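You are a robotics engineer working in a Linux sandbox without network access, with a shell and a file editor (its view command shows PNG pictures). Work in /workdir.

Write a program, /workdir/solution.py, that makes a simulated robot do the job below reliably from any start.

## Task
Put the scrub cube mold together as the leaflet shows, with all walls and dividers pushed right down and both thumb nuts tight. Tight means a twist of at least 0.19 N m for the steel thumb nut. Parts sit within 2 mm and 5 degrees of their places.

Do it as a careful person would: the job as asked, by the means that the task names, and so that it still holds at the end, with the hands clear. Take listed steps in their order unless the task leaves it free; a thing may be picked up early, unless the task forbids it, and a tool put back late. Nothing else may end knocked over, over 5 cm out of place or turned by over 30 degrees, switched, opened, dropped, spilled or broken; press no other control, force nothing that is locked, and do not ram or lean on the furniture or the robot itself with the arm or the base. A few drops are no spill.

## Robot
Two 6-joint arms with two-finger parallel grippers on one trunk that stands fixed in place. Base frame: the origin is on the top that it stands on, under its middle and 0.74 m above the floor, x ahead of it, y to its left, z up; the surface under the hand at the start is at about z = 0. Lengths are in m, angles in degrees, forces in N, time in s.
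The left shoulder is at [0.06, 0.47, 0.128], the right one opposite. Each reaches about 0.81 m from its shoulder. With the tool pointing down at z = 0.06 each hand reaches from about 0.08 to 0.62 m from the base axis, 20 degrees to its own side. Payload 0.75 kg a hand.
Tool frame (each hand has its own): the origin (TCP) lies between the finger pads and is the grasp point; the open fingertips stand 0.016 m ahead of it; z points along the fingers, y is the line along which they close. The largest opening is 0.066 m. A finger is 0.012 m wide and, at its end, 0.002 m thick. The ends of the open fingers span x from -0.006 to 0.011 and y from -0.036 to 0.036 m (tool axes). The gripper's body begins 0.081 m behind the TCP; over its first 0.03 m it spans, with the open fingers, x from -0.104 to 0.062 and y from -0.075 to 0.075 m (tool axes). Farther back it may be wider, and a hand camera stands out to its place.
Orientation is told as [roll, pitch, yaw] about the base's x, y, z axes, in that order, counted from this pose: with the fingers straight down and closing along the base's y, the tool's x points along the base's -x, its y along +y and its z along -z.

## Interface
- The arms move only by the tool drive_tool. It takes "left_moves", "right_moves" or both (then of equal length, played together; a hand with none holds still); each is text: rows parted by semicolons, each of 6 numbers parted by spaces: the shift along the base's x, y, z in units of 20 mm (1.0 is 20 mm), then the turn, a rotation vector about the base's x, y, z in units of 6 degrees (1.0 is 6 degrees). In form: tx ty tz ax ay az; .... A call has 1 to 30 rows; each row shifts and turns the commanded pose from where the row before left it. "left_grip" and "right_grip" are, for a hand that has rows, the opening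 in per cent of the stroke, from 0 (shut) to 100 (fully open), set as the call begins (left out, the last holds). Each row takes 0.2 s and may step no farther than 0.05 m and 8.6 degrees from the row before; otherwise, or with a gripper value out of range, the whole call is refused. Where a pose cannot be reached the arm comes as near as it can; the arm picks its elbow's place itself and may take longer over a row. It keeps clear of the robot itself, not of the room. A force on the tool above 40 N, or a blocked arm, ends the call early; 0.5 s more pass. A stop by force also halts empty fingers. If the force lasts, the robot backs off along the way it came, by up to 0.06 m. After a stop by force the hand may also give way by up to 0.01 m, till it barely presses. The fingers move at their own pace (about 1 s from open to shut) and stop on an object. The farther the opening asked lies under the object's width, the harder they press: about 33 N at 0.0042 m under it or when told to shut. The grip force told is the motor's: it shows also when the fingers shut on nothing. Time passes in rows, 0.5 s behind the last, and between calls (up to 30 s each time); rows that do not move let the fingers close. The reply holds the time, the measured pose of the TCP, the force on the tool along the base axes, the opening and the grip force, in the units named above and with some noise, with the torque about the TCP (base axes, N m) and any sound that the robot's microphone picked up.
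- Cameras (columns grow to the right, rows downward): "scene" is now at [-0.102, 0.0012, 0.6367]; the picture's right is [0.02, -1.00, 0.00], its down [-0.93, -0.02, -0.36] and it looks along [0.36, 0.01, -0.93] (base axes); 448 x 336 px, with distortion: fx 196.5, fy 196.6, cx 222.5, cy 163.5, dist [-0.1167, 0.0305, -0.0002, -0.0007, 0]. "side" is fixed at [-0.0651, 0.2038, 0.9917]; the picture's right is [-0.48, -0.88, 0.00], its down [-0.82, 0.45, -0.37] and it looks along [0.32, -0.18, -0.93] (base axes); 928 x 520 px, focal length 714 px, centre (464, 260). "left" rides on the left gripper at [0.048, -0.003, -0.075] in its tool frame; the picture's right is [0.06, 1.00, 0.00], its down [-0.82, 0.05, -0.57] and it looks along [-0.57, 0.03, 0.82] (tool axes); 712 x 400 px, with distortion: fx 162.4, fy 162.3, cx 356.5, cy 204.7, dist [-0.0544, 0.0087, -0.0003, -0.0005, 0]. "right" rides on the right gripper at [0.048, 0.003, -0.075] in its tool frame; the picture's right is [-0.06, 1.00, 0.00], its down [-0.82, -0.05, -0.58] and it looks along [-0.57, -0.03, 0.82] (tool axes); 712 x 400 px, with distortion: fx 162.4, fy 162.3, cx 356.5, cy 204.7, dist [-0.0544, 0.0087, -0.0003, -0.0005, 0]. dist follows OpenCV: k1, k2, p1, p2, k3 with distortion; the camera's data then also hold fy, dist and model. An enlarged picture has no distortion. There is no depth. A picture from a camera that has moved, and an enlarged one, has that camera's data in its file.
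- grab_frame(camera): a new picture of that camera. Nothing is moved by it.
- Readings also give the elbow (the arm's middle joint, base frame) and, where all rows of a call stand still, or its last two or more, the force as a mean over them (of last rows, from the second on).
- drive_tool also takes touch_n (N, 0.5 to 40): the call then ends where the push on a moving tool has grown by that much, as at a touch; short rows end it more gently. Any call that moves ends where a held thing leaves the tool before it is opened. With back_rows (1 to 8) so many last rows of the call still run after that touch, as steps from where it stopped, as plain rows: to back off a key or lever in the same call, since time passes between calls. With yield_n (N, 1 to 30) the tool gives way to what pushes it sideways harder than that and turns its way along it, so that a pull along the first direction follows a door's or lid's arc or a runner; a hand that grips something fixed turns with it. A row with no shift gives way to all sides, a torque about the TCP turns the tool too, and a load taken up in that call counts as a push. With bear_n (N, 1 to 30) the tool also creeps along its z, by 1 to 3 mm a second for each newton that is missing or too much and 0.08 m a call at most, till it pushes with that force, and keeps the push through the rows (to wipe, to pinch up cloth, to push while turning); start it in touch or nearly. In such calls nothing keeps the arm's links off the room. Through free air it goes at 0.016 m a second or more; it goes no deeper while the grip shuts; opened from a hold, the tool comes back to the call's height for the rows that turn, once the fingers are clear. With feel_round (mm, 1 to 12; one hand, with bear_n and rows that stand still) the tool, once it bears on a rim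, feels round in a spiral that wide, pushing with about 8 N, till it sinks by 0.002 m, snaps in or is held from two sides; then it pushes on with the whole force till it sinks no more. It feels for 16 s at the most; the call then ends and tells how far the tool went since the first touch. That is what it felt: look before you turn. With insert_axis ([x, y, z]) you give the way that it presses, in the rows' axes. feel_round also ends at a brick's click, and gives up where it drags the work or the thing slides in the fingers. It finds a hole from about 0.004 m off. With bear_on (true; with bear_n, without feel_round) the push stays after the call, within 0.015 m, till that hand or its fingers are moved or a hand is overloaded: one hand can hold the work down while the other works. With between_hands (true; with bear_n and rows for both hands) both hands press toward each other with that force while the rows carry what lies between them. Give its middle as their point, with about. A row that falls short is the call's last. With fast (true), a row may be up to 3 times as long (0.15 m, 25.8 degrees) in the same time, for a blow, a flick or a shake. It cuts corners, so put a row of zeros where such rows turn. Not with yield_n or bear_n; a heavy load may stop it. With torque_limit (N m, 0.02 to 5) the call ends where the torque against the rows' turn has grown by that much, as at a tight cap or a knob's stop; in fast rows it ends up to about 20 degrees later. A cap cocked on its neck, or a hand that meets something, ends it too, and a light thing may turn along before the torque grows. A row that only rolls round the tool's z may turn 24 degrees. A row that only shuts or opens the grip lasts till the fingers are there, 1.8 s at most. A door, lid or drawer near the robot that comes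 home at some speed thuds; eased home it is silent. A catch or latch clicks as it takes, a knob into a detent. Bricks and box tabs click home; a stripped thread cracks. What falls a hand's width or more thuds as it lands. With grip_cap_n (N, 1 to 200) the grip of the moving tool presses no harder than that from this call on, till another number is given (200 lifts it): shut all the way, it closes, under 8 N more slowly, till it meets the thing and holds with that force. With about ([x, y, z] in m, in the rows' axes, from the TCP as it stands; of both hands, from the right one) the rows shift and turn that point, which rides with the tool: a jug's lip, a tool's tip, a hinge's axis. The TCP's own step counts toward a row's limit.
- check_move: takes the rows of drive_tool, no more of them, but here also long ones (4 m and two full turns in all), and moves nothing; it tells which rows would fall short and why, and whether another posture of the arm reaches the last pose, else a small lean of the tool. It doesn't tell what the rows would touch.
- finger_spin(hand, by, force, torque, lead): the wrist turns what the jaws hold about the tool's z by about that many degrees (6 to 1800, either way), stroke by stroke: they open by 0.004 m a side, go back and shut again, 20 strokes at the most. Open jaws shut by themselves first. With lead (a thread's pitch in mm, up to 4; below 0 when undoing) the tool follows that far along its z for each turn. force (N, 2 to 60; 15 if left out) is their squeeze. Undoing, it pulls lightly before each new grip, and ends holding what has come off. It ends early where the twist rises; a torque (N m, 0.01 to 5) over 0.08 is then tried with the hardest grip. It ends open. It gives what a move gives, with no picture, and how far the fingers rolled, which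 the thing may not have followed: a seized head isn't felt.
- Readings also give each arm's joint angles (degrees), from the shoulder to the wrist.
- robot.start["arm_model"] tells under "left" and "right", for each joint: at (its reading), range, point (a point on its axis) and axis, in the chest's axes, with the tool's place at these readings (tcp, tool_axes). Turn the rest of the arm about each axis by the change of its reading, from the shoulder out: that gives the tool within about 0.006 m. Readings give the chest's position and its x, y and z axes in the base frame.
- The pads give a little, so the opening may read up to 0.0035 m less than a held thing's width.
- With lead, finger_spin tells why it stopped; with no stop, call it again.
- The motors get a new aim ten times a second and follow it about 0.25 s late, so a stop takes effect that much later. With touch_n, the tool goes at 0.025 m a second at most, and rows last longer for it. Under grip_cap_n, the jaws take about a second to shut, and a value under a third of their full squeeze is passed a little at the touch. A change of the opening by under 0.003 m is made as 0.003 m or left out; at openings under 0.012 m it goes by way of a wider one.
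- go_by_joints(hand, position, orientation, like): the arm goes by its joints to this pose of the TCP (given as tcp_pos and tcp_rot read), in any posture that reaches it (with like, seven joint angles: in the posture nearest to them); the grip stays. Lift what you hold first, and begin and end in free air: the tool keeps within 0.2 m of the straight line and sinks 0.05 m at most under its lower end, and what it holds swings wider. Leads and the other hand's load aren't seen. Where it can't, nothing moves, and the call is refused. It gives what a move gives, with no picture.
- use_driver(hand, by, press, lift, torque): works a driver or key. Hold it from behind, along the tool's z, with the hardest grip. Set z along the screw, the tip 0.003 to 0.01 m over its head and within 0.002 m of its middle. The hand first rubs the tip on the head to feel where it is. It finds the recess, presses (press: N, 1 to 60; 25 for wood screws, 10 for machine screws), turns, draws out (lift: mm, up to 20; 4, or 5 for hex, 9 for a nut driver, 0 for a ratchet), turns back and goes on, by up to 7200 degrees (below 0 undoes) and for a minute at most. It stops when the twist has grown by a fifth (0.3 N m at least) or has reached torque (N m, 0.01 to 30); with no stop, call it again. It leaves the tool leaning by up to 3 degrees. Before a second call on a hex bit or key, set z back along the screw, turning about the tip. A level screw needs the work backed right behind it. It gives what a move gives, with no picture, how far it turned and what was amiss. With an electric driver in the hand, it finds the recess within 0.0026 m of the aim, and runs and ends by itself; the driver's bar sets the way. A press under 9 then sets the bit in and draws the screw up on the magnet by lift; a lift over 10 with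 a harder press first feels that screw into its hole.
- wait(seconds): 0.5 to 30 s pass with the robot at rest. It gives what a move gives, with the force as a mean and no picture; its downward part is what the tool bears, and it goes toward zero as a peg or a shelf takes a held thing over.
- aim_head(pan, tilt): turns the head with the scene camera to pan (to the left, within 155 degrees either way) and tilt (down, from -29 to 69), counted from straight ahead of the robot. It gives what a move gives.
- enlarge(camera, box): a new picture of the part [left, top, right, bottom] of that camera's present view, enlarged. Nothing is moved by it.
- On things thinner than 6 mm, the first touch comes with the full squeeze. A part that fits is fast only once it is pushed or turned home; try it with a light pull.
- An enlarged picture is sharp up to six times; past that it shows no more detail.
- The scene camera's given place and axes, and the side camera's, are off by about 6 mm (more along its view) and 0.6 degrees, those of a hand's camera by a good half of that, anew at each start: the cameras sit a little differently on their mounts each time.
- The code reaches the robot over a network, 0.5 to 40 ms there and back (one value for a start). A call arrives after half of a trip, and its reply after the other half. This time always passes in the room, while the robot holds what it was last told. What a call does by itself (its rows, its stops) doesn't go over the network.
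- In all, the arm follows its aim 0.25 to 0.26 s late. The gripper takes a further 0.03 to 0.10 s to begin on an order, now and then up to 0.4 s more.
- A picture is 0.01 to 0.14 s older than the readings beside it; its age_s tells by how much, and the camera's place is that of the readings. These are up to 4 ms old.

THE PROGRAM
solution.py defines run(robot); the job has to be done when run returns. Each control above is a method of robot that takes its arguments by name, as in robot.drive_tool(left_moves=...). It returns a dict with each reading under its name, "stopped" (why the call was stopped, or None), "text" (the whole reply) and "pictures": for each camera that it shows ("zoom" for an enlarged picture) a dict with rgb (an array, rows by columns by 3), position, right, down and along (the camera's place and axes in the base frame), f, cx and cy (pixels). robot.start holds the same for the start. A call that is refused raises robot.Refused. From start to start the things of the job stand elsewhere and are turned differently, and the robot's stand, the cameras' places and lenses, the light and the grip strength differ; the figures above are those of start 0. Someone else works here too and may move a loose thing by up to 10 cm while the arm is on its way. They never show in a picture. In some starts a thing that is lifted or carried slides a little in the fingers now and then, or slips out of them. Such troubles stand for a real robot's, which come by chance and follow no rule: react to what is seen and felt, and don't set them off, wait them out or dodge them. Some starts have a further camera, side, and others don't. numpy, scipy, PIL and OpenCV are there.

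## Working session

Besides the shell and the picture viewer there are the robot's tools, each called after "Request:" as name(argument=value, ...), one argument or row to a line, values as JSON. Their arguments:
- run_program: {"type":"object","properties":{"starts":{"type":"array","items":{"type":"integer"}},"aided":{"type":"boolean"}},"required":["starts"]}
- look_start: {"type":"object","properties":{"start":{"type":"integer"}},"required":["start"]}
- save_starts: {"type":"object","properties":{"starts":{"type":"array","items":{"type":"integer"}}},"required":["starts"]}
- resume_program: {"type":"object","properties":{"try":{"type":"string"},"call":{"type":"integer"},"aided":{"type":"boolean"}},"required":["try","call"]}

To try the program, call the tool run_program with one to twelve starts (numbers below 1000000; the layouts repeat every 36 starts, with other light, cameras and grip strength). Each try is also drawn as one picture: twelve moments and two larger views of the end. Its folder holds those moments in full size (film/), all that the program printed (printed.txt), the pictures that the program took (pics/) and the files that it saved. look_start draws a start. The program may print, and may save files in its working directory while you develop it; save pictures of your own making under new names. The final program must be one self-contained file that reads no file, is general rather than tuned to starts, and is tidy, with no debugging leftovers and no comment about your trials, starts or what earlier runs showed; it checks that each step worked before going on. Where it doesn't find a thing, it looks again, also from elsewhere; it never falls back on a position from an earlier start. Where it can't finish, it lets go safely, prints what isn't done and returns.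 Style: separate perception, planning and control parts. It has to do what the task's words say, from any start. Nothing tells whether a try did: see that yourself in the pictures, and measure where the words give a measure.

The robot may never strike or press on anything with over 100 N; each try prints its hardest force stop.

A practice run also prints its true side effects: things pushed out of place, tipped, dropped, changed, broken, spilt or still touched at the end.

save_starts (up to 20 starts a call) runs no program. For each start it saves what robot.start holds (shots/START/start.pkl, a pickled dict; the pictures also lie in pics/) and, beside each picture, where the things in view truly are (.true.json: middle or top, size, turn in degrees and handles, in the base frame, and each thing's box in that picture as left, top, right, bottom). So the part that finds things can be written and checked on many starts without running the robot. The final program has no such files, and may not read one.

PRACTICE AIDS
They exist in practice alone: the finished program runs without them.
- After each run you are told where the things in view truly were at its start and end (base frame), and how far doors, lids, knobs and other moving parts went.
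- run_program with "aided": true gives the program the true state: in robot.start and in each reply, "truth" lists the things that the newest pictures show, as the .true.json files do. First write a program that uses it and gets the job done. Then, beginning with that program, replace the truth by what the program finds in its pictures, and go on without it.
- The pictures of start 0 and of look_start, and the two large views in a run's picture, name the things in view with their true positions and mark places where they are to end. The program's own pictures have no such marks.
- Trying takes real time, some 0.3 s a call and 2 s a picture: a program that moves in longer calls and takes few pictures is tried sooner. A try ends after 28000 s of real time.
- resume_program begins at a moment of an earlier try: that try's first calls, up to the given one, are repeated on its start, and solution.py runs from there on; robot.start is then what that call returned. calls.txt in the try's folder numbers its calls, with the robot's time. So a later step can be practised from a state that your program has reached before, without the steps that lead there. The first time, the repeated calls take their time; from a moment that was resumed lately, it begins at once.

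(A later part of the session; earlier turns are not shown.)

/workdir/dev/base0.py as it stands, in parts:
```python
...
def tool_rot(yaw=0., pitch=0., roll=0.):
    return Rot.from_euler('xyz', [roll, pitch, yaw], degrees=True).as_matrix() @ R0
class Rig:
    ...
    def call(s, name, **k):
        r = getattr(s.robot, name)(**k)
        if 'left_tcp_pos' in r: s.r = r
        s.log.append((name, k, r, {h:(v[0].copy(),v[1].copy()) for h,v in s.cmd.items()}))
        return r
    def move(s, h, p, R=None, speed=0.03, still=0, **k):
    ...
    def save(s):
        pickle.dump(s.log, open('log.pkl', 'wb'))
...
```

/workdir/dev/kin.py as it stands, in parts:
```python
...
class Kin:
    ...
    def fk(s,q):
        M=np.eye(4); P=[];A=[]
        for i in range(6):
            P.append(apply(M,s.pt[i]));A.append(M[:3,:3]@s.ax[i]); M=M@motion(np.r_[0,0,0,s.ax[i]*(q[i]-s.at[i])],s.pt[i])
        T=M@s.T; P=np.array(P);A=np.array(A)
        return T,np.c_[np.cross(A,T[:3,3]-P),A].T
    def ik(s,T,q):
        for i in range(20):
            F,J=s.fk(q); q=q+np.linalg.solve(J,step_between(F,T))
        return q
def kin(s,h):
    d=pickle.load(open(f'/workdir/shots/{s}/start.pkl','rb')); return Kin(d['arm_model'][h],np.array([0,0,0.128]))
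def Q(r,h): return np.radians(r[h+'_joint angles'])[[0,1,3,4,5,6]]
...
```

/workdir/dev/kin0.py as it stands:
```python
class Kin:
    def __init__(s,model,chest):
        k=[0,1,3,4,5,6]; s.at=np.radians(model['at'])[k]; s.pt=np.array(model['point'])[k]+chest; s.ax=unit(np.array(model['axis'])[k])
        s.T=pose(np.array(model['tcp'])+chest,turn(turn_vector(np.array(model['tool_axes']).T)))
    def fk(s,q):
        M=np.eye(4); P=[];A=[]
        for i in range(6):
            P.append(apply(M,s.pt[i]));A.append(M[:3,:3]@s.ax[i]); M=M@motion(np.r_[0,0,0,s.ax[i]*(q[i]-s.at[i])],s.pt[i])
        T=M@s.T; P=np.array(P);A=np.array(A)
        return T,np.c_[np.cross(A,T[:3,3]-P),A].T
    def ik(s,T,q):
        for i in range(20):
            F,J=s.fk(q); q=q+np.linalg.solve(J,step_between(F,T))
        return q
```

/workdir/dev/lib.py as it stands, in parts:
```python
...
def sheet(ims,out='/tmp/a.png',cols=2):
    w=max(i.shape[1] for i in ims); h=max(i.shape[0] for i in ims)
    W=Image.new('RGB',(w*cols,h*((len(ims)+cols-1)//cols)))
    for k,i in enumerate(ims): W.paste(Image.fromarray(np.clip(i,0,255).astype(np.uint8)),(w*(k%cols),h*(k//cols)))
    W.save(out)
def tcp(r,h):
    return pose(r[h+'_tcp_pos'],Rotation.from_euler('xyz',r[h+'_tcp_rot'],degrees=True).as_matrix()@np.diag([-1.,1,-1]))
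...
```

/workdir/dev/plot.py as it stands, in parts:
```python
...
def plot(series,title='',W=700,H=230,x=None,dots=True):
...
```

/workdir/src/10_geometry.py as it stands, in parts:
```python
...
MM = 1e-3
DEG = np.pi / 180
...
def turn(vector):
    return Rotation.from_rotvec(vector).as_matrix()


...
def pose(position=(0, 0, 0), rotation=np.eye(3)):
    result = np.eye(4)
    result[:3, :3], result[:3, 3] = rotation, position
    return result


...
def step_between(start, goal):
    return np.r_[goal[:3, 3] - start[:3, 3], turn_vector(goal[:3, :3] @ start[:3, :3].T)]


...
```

Request:
run_program(
  starts=[0,4],
)

```text
start 0: the program ran to its end; ended at 103 s after 101 calls; force stops 0; side effects: none; picture: runs/007_start0/film.png
truly, at the start (base frame, m): long mold wall middle [0.382, 0.307, 0.029], turned -90.0 degrees; short mold wall middle [0.257, 0.307, 0.027], turned -90.0 degrees; long divider middle [0.341, -0.15, 0.031], turned -90.0 degrees; long mold wall middle [0.32, 0.307, 0.029], turned -90.0 degrees; short mold wall middle [0.153, 0.318, 0.027], turned 92.0 degrees; long divider middle [0.386, -0.15, 0.031], turned -90.0 degrees; short divider middle [0.208, -0.15, 0.031], turned -90.0 degrees; short divider middle [0.253, -0.15, 0.031], turned -90.0 degrees; short divider middle [0.296, -0.15, 0.031], turned -90.0 degrees; steel thumb nut middle [0.388, 0.021, 0.017], turned -74.0 degrees; steel thumb nut middle [0.384, 0.11, 0.017], turned 0.0 degrees; mold base middle [0.257, 0.075, 0.043], turned -90.0 degrees; mold parts board middle [0.287, 0.075, 0.011], turned -90.0 degrees; mold leaflet middle [0.52, 0.075, 0.133], turned -90.0 degrees
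truly, at the end (base frame, m): long mold wall middle [0.382, 0.307, 0.029], turned -90.0 degrees; short mold wall middle [0.257, 0.307, 0.027], turned -90.0 degrees; long divider middle [0.341, -0.15, 0.031], turned -90.0 degrees; long mold wall middle [0.32, 0.307, 0.029], turned -90.0 degrees; short mold wall middle [0.153, 0.318, 0.027], turned 92.0 degrees; long divider middle [0.386, -0.15, 0.031], turned -90.0 degrees; short divider middle [0.208, -0.15, 0.031], turned -90.0 degrees; short divider middle [0.253, -0.15, 0.031], turned -90.0 degrees; short divider middle [0.296, -0.15, 0.031], turned -90.0 degrees; steel thumb nut middle [0.388, 0.021, 0.017], turned -74.0 degrees; steel thumb nut middle [0.384, 0.11, 0.017], turned 0.0 degrees; mold base middle [0.257, 0.075, 0.043], turned -90.0 degrees; mold parts board middle [0.287, 0.075, 0.011], turned -90.0 degrees; mold leaflet middle [0.52, 0.075, 0.133], turned -90.0 degrees
{'stopped': None, 'text': 'every row is in reach', 'every row is in reach': '', 'pictures': {}}
{'stopped': None, 'text': "left hand would fall short: row 1 (row 1: the arm would meet the robot's body; short by 0.072 m and 0.0 degrees; no clear posture reaches the last pose from here)", 'left hand would fall short': "row 1 (row 1: the arm would meet the robot's body; short by 0.072 m and 0.0 degrees; no clear posture reaches the last pose from here)", 'pictures': {}}
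 left t1.7 cmd [257.  75. 110.] err [ 0.1  1.  -2.1] [0.6 0.1 0.4] F [0.9, -1.9, 4.1] w 0.0659
time: 1.7
left_tcp_pos: [0.2571, 0.076, 0.1079]
left_tcp_rot: [-0.1, 0.6, -89.6]
left_ft_force: [0.9, -1.9, 4.1]
left_ft_torque: [0.16, 0.17, 0.05]
left_width: 0.0659
left_grasp_force: 0.1
left_joint 
dither left t69.9 cmd [257.  75. 110.] err [ -0.4   2.5 -11.2] [1.4 0.5 0.1] F [2.0, -4.5, 0.9] w 0.0659
dither left t76.1 cmd [257.  75. 110.] err [-1.2  3.3 -7.9] [ 1.   0.4 -0.2] F [-3.5, 7.1, -2.0] w 0.0659
dither left t82.4 cmd [257.  75. 110.] err [ -0.9   2.1 -10.4] [ 1.2  0.5 -0.1] F [-0.4, -0.2, -1.0] w 0.0659
dither left t88.7 cmd [257.  75. 110.] err [-0.5  3.2 -9.4] [1.  0.5 0. ] F [-1.9, 3.5, -0.5] w 0.0659
dither left t95.8 cmd [257.  75. 110.] err [ -1.    2.1 -10.3] [ 1.2  0.4 -0.2] F [4.8, -9.4, 2.0] w 0.0659
dither left t102.8 cmd [257.  75. 110.] err [ -0.8   3.5 -10.7] [ 1.3  0.5 -0.4] F [0.6, -1.5, 0.1] w 0.0659

start 4: the program ran to its end; ended at 103 s after 101 calls; force stops 0; side effects: none; picture: runs/007_start4/film.png
truly, at the start (base frame, m): long mold wall middle [0.382, 0.307, 0.029], turned -90.0 degrees; short mold wall middle [0.257, 0.307, 0.027], turned -90.0 degrees; long divider middle [0.341, -0.15, 0.031], turned -90.0 degrees; long mold wall middle [0.32, 0.307, 0.029], turned -90.0 degrees; short mold wall middle [0.165, 0.299, 0.027], turned 101.0 degrees; long divider middle [0.386, -0.15, 0.031], turned -90.0 degrees; short divider middle [0.208, -0.15, 0.031], turned -90.0 degrees; short divider middle [0.253, -0.15, 0.031], turned -90.0 degrees; short divider middle [0.296, -0.15, 0.031], turned -90.0 degrees; steel thumb nut middle [0.384, 0.04, 0.017], turned 0.0 degrees; steel thumb nut middle [0.384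, 0.11, 0.017], turned 0.0 degrees; mold leaflet middle [0.52, 0.075, 0.133], turned -90.0 degrees; mold base middle [0.257, 0.075, 0.043], turned -90.0 degrees; mold parts board middle [0.287, 0.075, 0.011], turned -90.0 degrees
truly, at the end (base frame, m): long mold wall middle [0.382, 0.307, 0.029], turned -90.0 degrees; short mold wall middle [0.257, 0.307, 0.027], turned -90.0 degrees; long divider middle [0.341, -0.15, 0.031], turned -90.0 degrees; long mold wall middle [0.32, 0.307, 0.029], turned -90.0 degrees; short mold wall middle [0.165, 0.299, 0.027], turned 101.0 degrees; long divider middle [0.386, -0.15, 0.031], turned -90.0 degrees; short divider middle [0.208, -0.15, 0.031], turned -90.0 degrees; short divider middle [0.253, -0.15, 0.031], turned -90.0 degrees; short divider middle [0.296, -0.15, 0.031], turned -90.0 degrees; steel thumb nut middle [0.384, 0.04, 0.017], turned 0.0 degrees; steel thumb nut middle [0.384, 0.11, 0.017], turned 0.0 degrees; mold base middle [0.257, 0.075, 0.043], turned -90.0 degrees; mold parts board middle [0.287, 0.075, 0.011], turned -90.0 degrees; mold leaflet middle [0.52, 0.075, 0.133], turned -90.0 degrees
{'stopped': None, 'text': 'every row is in reach', 'every row is in reach': '', 'pictures': {}}
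{'stopped': None, 'text': "left hand would fall short: row 1 (row 1: the arm would meet the robot's body; short by 0.036 m and 0.0 degrees; no clear posture reaches the last pose from here; it does with the tool turned by [0.0, 30.0, 0.0] degrees about the base axes)", 'left hand would fall short': "row 1 (row 1: the arm would meet the robot's body; short by 0.036 m and 0.0 degrees; no clear posture reaches the last pose from here; it does with the tool turned by [0.0, 30.0, 0.0] degrees about the base axes)", 'pictures': {}}
 left t1.6 cmd [257.  75. 110.] err [-0.7  0.4 -1.7] [0.4 0.1 0.3] F [1.4, -2.3, 4.2] w 0.0659
time: 1.6
left_tcp_pos: [0.2563, 0.0754, 0.1083]
left_tcp_rot: [-0.1, 0.4, -89.7]
left_ft_force: [1.4, -2.3, 4.2]
left_ft_torque: [0.16, 0.14, 0.03]
left_width: 0.0659
left_grasp_force: 0.0
left_joint
dither left t70.1 cmd [257.  75. 110.] err [ -1.9   2.6 -12.2] [1.5 0.7 0.1] F [0.4, -1.6, -1.0] w 0.0659
dither left t76.4 cmd [257.  75. 110.] err [-0.5  2.5 -7.2] [ 0.9  0.3 -0.1] F [-1.2, 2.1, 0.8] w 0.0659
dither left t82.8 cmd [257.  75. 110.] err [ -1.2   2.1 -11.9] [ 1.3  0.6 -0.2] F [3.3, -6.8, 0.0] w 0.0659
dither left t89.1 cmd [257.  75. 110.] err [-0.9  2.4 -8.3] [ 1.1  0.3 -0.2] F [-2.4, 4.3, -1.0] w 0.0659
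dither left t96.1 cmd [257.  75. 110.] err [ -1.2   2.2 -12.2] [ 1.3  0.7 -0.3] F [1.0, -2.2, -0.3] w 0.0659
dither left t103.2 cmd [257.  75. 110.] err [  0.3   2.4 -10.1] [ 1.1  0.5 -0.1] F [2.2, -3.9, 1.4] w 0.0659
```

```bash
cd /workdir/dev; cat > t2.py <<'EOF'
from kin import *
from plot import plot
ims=[[],[]]
for i,s in enumerate((0,4)):
  L=pickle.load(open(sorted(glob.glob(f'/workdir/runs/*_start{s}/log.pkl'))[-1],'rb')); k=kin(s,'left'); C=[];M=[];Tq=[]
  for n,a,r,c in L:
    if n=='drive_tool' and 'left_moves' in a:
        q=Q(r,'left'); F,J=k.fk(q); w=1/np.r_[[.1*MM]*3,[.1*DEG]*9]
        q=q+np.linalg.lstsq(np.r_[J,np.eye(6)]*w[:,None],np.r_[step_between(F,tcp(r,'left')),np.zeros(6)]*w,rcond=None)[0]
        C.append(k.ik(pose(*c['left']),q)); M.append(q); Tq.append(-J.T@np.r_[r['left_ft_force'],r['left_ft_torque']])
  C=np.degrees(C);M=np.degrees(M);Tq=np.array(Tq)
  print('Nm/deg',[np.polyfit((C-M)[:,j],Tq[:,j],1) for j in range(6)])
  ims[i]=[plot([np.clip(C[:,j]-C[0,j],*np.array([-1,1])*(C[15,j]-C[0,j])),np.clip(M[:,j]-C[0,j],*np.array([-1.3,1.3])*(C[15,j]-C[0,j])),C[:,j]-M[:,j]],f'start {s} joint {j}: cmd red, meas green, lag blue',W=760,H=250) for j in range(6)]
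sheet([x for p in zip(*ims) for x in p])
EOF
python3 t2.py
```

```text
Nm/deg [array([ 0.37, -0.01]), array([1.88, 1.46]), array([2.69, 1.58]), array([0.49, 0.02]), array([0.39, 0.16]), array([0.08, 0.01])]
Nm/deg [array([0.79, 0.  ]), array([2.12, 1.6 ]), array([3.78, 1.79]), array([0.39, 0.03]), array([1.63, 0.04]), array([0.08, 0.01])]
```

View /tmp/a.png

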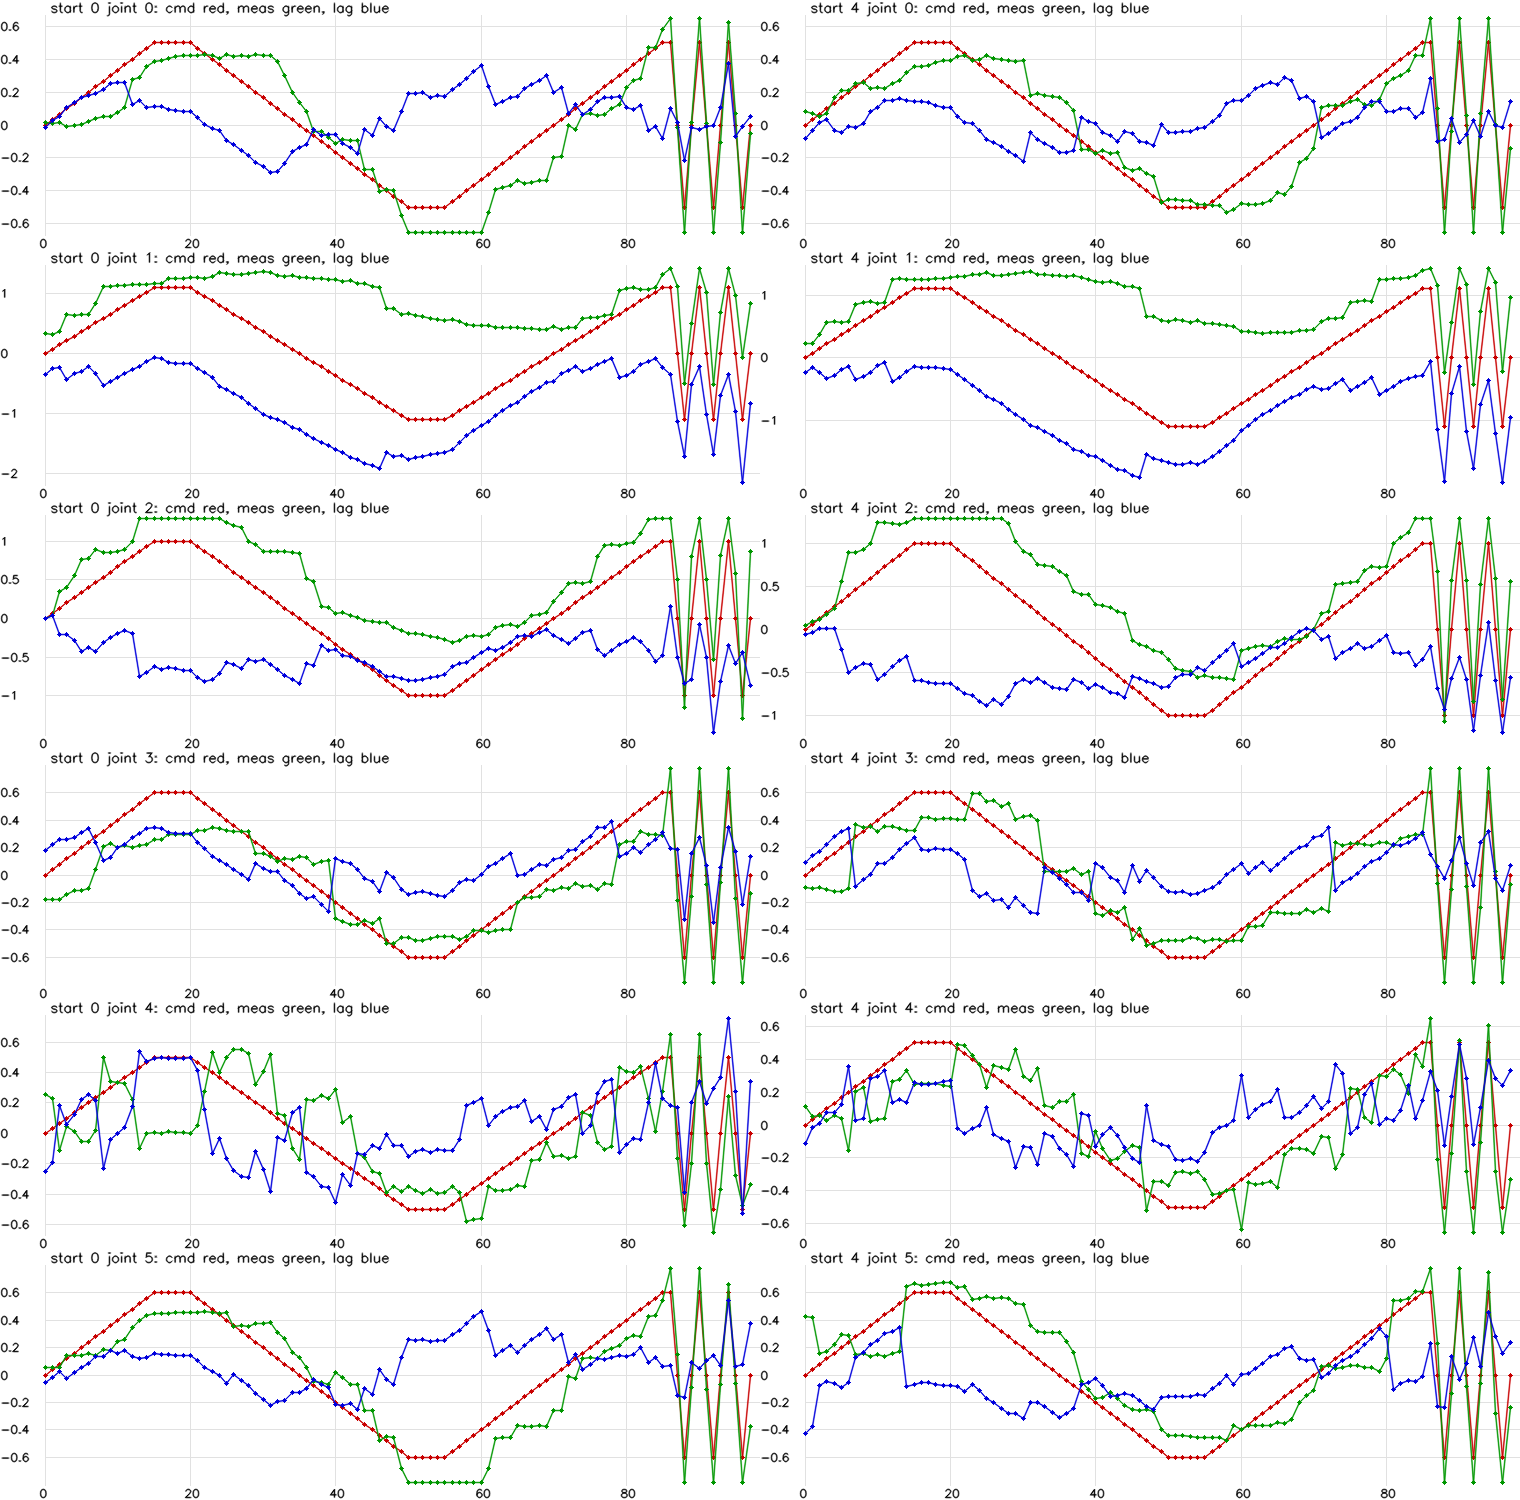

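```bash
cd /workdir/dev; cat > t3.py <<'EOF'
from kin import *
from plot import plot
s=0
L=pickle.load(open(sorted(glob.glob(f'/workdir/runs/*_start{s}/log.pkl'))[-1],'rb')); k=kin(s,'left'); C=[];M=[];Tq=[];E=[];P=[]
for n,a,r,c in L:
    if n=='drive_tool' and 'left_moves' in a:
        q=Q(r,'left'); F,J=k.fk(q); w=1/np.r_[[.1*MM]*3,[.1*DEG]*9]
        q=q+np.linalg.lstsq(np.r_[J,np.eye(6)]*w[:,None],np.r_[step_between(F,tcp(r,'left')),np.zeros(6)]*w,rcond=None)[0]
        C.append(k.ik(pose(*c['left']),q)); M.append(q); Tq.append(-J.T@np.r_[r['left_ft_force'],r['left_ft_torque']])
        Rz=turn(Z*63.5*DEG); e=step_between(pose(*c['left']),tcp(r,'left')); E.append(np.r_[Rz@e[:3]/MM,Rz@e[3:]/DEG]); P.append(np.r_[Rz@c['left'][0],Rz@r['left_tcp_pos']]/MM)
C=np.degrees(C)[:86];M=np.degrees(M)[:86];Tq=np.array(Tq)[:86];E=np.array(E)[:86];P=np.array(P)[:86];P-=np.tile(P[0,:3],2)
ims=[plot([(C-M)[:,j],Tq[:,j]/np.std(Tq[:,j])*np.std((C-M)[:,j])],f'joint {j}: lag red, torque green x{np.std(Tq[:,j])/np.std((C-M)[:,j]):.2f}',W=760,H=220) for j in range(6)]
ims+=[plot([P[:,0],P[:,3],P[:,1],P[:,4]],'radial cmd/meas, tangential cmd/meas',W=760,H=220),plot(E[:,3:].T,'rot err',W=760,H=220)]
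sheet(ims)
EOF
python3 t3.py
```

```text
(no output)
```

View /tmp/a.png

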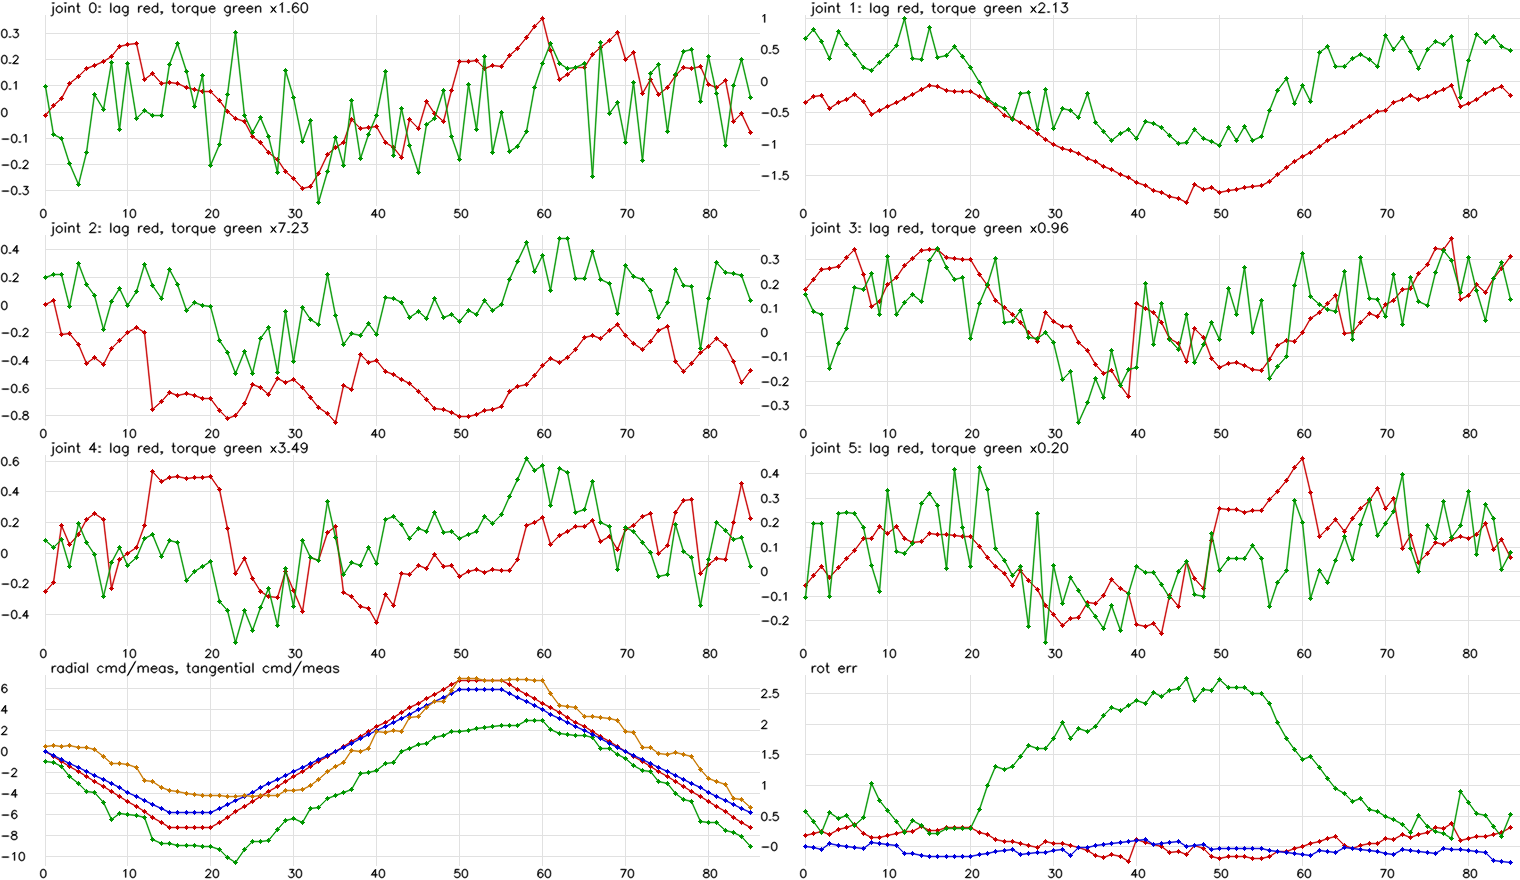

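```bash
cd /workdir/dev && cat > e4.py <<'EOF'
def run(robot):
    g = Rig(robot); h='left'
    p=[0.257,0.075,0.13]
    r=g.call('go_by_joints',hand=h,position=p,orientation=[0,0,-90]); g.cmd[h]=(np.array(p),tool_rot(-90))
    A=turn(-Z*63.5*DEG)
    def go(s):
        s=np.array(s,float); p,R=g.cmd[h]; g.move(h,p+A@s[:3]*MM,turn(A@s[3:]*DEG)@R)
    for i in range(25): go([0,0,-1.5,0,0,0])
    for ax,st,n in((0,.2,18),(1,.2,22),(3,.08,14),(4,.08,14),(5,.08,14)):
        for sg in (1,-1):
            for i in range(n): go(np.eye(6)[ax]*st*sg)
    g.save()
EOF
cat ../src/10_geometry.py base0.py kin0.py e4.py > ../solution.py; cat > t3.py <<'EOF'
from kin import *
from plot import plot
s=0
L=pickle.load(open(sorted(glob.glob(f'/workdir/runs/*_start{s}/log.pkl'))[-1],'rb')); k=kin(s,'left'); C=[];M=[];Tq=[];E=[];P=[];T0=None
for n,a,r,c in L:
    if n=='drive_tool' and 'left_moves' in a:
        q=Q(r,'left'); F,J=k.fk(q); w=1/np.r_[[.1*MM]*3,[.1*DEG]*9]
        q=q+np.linalg.lstsq(np.r_[J,np.eye(6)]*w[:,None],np.r_[step_between(F,tcp(r,'left')),np.zeros(6)]*w,rcond=None)[0]
        C.append(k.ik(pose(*c['left']),q)); M.append(q); Tq.append(-J.T@np.r_[r['left_ft_force'],r['left_ft_torque']])
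        if T0 is None: T0=pose(*c['left'])
        Rz=turn(Z*63.5*DEG); f=lambda e:np.r_[Rz@e[:3]/MM,Rz@e[3:]/DEG]; E.append(f(step_between(T0,tcp(r,'left')))); P.append(f(step_between(T0,pose(*c['left']))))
C=np.degrees(C);M=np.degrees(M);Tq=np.array(Tq);E=np.array(E);P=np.array(P); E[:,2]-=P[:,2];P[:,2]=0
ims=[plot([P[:,j],E[:,j]],['radial','tangential','z err','rot radial','rot tang','yaw'][j],W=1500,H=150) for j in range(6)]
ims+=[plot((M-C[25])[25:,js].T,f'joints {js} meas',W=1500,H=180,x=np.arange(25,len(M))) for js in ([0,3,5],[1,2,4])]
sheet(ims,cols=1)
EOF
```

```text
(no output)
```

Request:
run_program(
  starts=[0],
  aided=true,
)

```text
start 0: the program ran to its end; ended at 137 s after 190 calls; force stops 0; side effects: none; picture: runs/008_start0/film.png
truly, at the start (base frame, m): long mold wall middle [0.382, 0.307, 0.029], turned -90.0 degrees; short mold wall middle [0.257, 0.307, 0.027], turned -90.0 degrees; long divider middle [0.341, -0.15, 0.031], turned -90.0 degrees; long mold wall middle [0.32, 0.307, 0.029], turned -90.0 degrees; short mold wall middle [0.153, 0.318, 0.027], turned 92.0 degrees; long divider middle [0.386, -0.15, 0.031], turned -90.0 degrees; short divider middle [0.208, -0.15, 0.031], turned -90.0 degrees; short divider middle [0.253, -0.15, 0.031], turned -90.0 degrees; short divider middle [0.296, -0.15, 0.031], turned -90.0 degrees; steel thumb nut middle [0.388, 0.021, 0.017], turned -74.0 degrees; steel thumb nut middle [0.384, 0.11, 0.017], turned 0.0 degrees; mold base middle [0.257, 0.075, 0.043], turned -90.0 degrees; mold parts board middle [0.287, 0.075, 0.011], turned -90.0 degrees; mold leaflet middle [0.52, 0.075, 0.133], turned -90.0 degrees
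truly, at the end (base frame, m): long mold wall middle [0.382, 0.307, 0.029], turned -90.0 degrees; short mold wall middle [0.257, 0.307, 0.027], turned -90.0 degrees; long divider middle [0.341, -0.15, 0.031], turned -90.0 degrees; long mold wall middle [0.32, 0.307, 0.029], turned -90.0 degrees; short mold wall middle [0.153, 0.318, 0.027], turned 92.0 degrees; long divider middle [0.386, -0.15, 0.031], turned -90.0 degrees; short divider middle [0.208, -0.15, 0.031], turned -90.0 degrees; short divider middle [0.253, -0.15, 0.031], turned -90.0 degrees; short divider middle [0.296, -0.15, 0.031], turned -90.0 degrees; steel thumb nut middle [0.388, 0.021, 0.017], turned -74.0 degrees; steel thumb nut middle [0.384, 0.11, 0.017], turned 0.0 degrees; mold base middle [0.257, 0.075, 0.043], turned -90.0 degrees; mold parts board middle [0.287, 0.075, 0.011], turned -90.0 degrees; mold leaflet middle [0.52, 0.075, 0.133], turned -90.0 degrees
```

```bash
cd /workdir/dev; python3 t3.py
```

```text
(no output)
```

View /tmp/a.png

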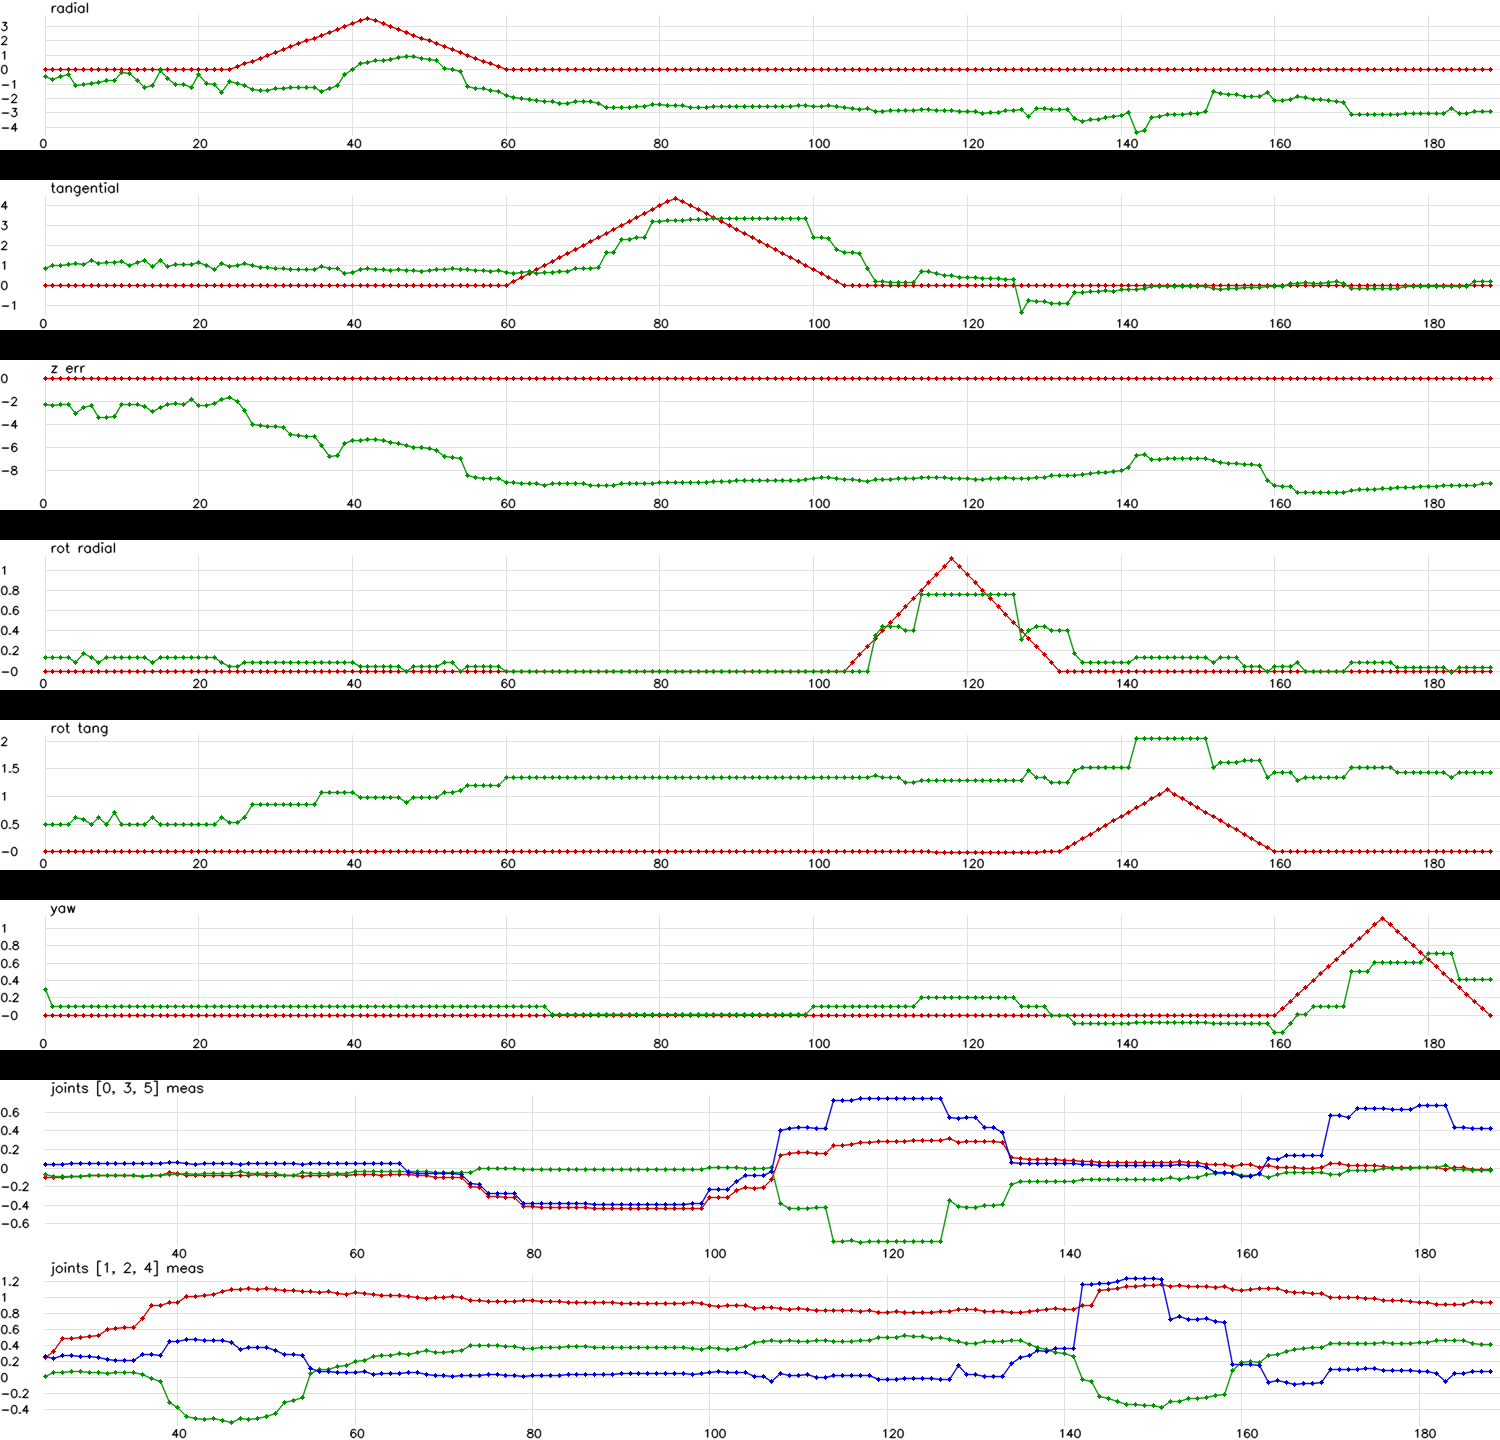

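```bash
cd /workdir/dev && cat > e4.py <<'EOF'
def Q(r,h): return np.radians(r[h+'_joint angles'])[[0,1,3,4,5,6]]
def run(robot):
    g = Rig(robot); h='left'; k=Kin(robot.start['arm_model'][h],np.array([0,0,.128]))
    p=[0.257,0.075,0.11]; rng=np.random.default_rng(0)
    r=g.call('go_by_joints',hand=h,position=p,orientation=[0,0,-90]); g.cmd[h]=(np.array(p),tool_rot(-90))
    q0=k.ik(pose(*g.cmd[h]),Q(r,h))
    def go(dqs):
        rows=[]
        for dq in dqs:
            T=k.fk(q0+np.radians(dq))[0]; s=step_between(pose(*g.cmd[h]),T); g.cmd[h]=(T[:3,3],T[:3,:3])
            rows.append(' '.join('%.5f'%v for v in np.r_[s[:3]/.02,s[3:]/6/DEG]))
        g.call('drive_tool',left_moves=';'.join(rows))
    D=np.array([1.5,-3,-2.5,1.5,1.5,1.5]); E=np.eye(6)
    for i in range(20):
        t=rng.uniform(-.4,.4,6); go([t+D,t+D,t+D,t,t,t])
    for i in range(20):
        t=rng.uniform(-.4,.4,6); go([t+D,t+D]+[t+D*a for a in np.linspace(1,0,9)]+[t,t])
    go([0*D])
    for j in (5,3):
        for a in np.r_[np.arange(0,.8,.04),np.arange(.8,0,-.04)]: go([E[j]*a+E[4]*1.5,E[j]*a,E[j]*a])
    g.save()
EOF
cat ../src/10_geometry.py base0.py kin0.py e4.py > ../solution.py; cat > t3.py <<'EOF'
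from kin import *
from plot import plot
s=0
L=pickle.load(open(sorted(glob.glob(f'/workdir/runs/*_start{s}/log.pkl'))[-1],'rb')); k=kin(s,'left'); C=[];M=[];E=[]
for n,a,r,c in L:
    if n=='drive_tool' and 'left_moves' in a:
        q=Q(r,'left'); F,J=k.fk(q); w=1/np.r_[[.1*MM]*3,[.1*DEG]*9]
        q=q+np.linalg.lstsq(np.r_[J,np.eye(6)]*w[:,None],np.r_[step_between(F,tcp(r,'left')),np.zeros(6)]*w,rcond=None)[0]
        C.append(k.ik(pose(*c['left']),q)); M.append(q)
        Rz=turn(Z*63.5*DEG); f=lambda e:np.r_[Rz@e[:3]/MM,Rz@e[3:]/DEG]; E.append(f(step_between(pose(*c['left']),tcp(r,'left'))))
C=np.degrees(C);M=np.degrees(M);E=np.array(E)
for sl in (slice(0,20),slice(20,40)): print('lag',(C-M)[sl].mean(0),'sd',(C-M)[sl].std(0),'cart sd',E[sl].std(0))
sheet([plot([(C-C[40])[:,j],(M-C[40])[:,j],(C-M)[:,j]],f'joint {j}',W=760,H=220) for j in range(6)])
EOF
```

```text
(no output)
```

Request:
run_program(
  starts=[0],
  aided=true,
)

```text
start 0: the program ran to its end; ended at 188 s after 122 calls; force stops 0; side effects: none; picture: runs/009_start0/film.png
truly, at the start (base frame, m): long mold wall middle [0.382, 0.307, 0.029], turned -90.0 degrees; short mold wall middle [0.257, 0.307, 0.027], turned -90.0 degrees; long divider middle [0.341, -0.15, 0.031], turned -90.0 degrees; long mold wall middle [0.32, 0.307, 0.029], turned -90.0 degrees; short mold wall middle [0.153, 0.318, 0.027], turned 92.0 degrees; long divider middle [0.386, -0.15, 0.031], turned -90.0 degrees; short divider middle [0.208, -0.15, 0.031], turned -90.0 degrees; short divider middle [0.253, -0.15, 0.031], turned -90.0 degrees; short divider middle [0.296, -0.15, 0.031], turned -90.0 degrees; steel thumb nut middle [0.388, 0.021, 0.017], turned -74.0 degrees; steel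 thumb nut middle [0.384, 0.11, 0.017], turned 0.0 degrees; mold base middle [0.257, 0.075, 0.043], turned -90.0 degrees; mold parts board middle [0.287, 0.075, 0.011], turned -90.0 degrees; mold leaflet middle [0.52, 0.075, 0.133], turned -90.0 degrees
truly, at the end (base frame, m): long mold wall middle [0.382, 0.307, 0.029], turned -90.0 degrees; short mold wall middle [0.257, 0.307, 0.027], turned -90.0 degrees; long divider middle [0.341, -0.15, 0.031], turned -90.0 degrees; long mold wall middle [0.32, 0.307, 0.029], turned -90.0 degrees; short mold wall middle [0.153, 0.318, 0.027], turned 92.0 degrees; long divider middle [0.386, -0.15, 0.031], turned -90.0 degrees; short divider middle [0.208, -0.15, 0.031], turned -90.0 degrees; short divider middle [0.253, -0.15, 0.031], turned -90.0 degrees; short divider middle [0.296, -0.15, 0.031], turned -90.0 degrees; steel thumb nut middle [0.388, 0.021, 0.017], turned -74.0 degrees; steel thumb nut middle [0.384, 0.11, 0.017], turned 0.0 degrees; mold base middle [0.257, 0.075, 0.043], turned -90.0 degrees; mold parts board middle [0.287, 0.075, 0.011], turned -90.0 degrees; mold leaflet middle [0.52, 0.075, 0.133], turned -90.0 degrees
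```

```bash
cd /workdir/dev; python3 t3.py
```

```text
lag [-0.13 -0.22 -0.29 -0.02  0.09 -0.21] sd [0.19 0.3  0.42 0.08 0.33 0.26] cart sd [1.31 1.5  1.79 0.09 0.08 0.16]
lag [-0.26 -0.34 -0.05 -0.04  0.08 -0.28] sd [0.09 0.12 0.18 0.15 0.19 0.17] cart sd [0.56 0.69 1.03 0.14 0.09 0.13]
```

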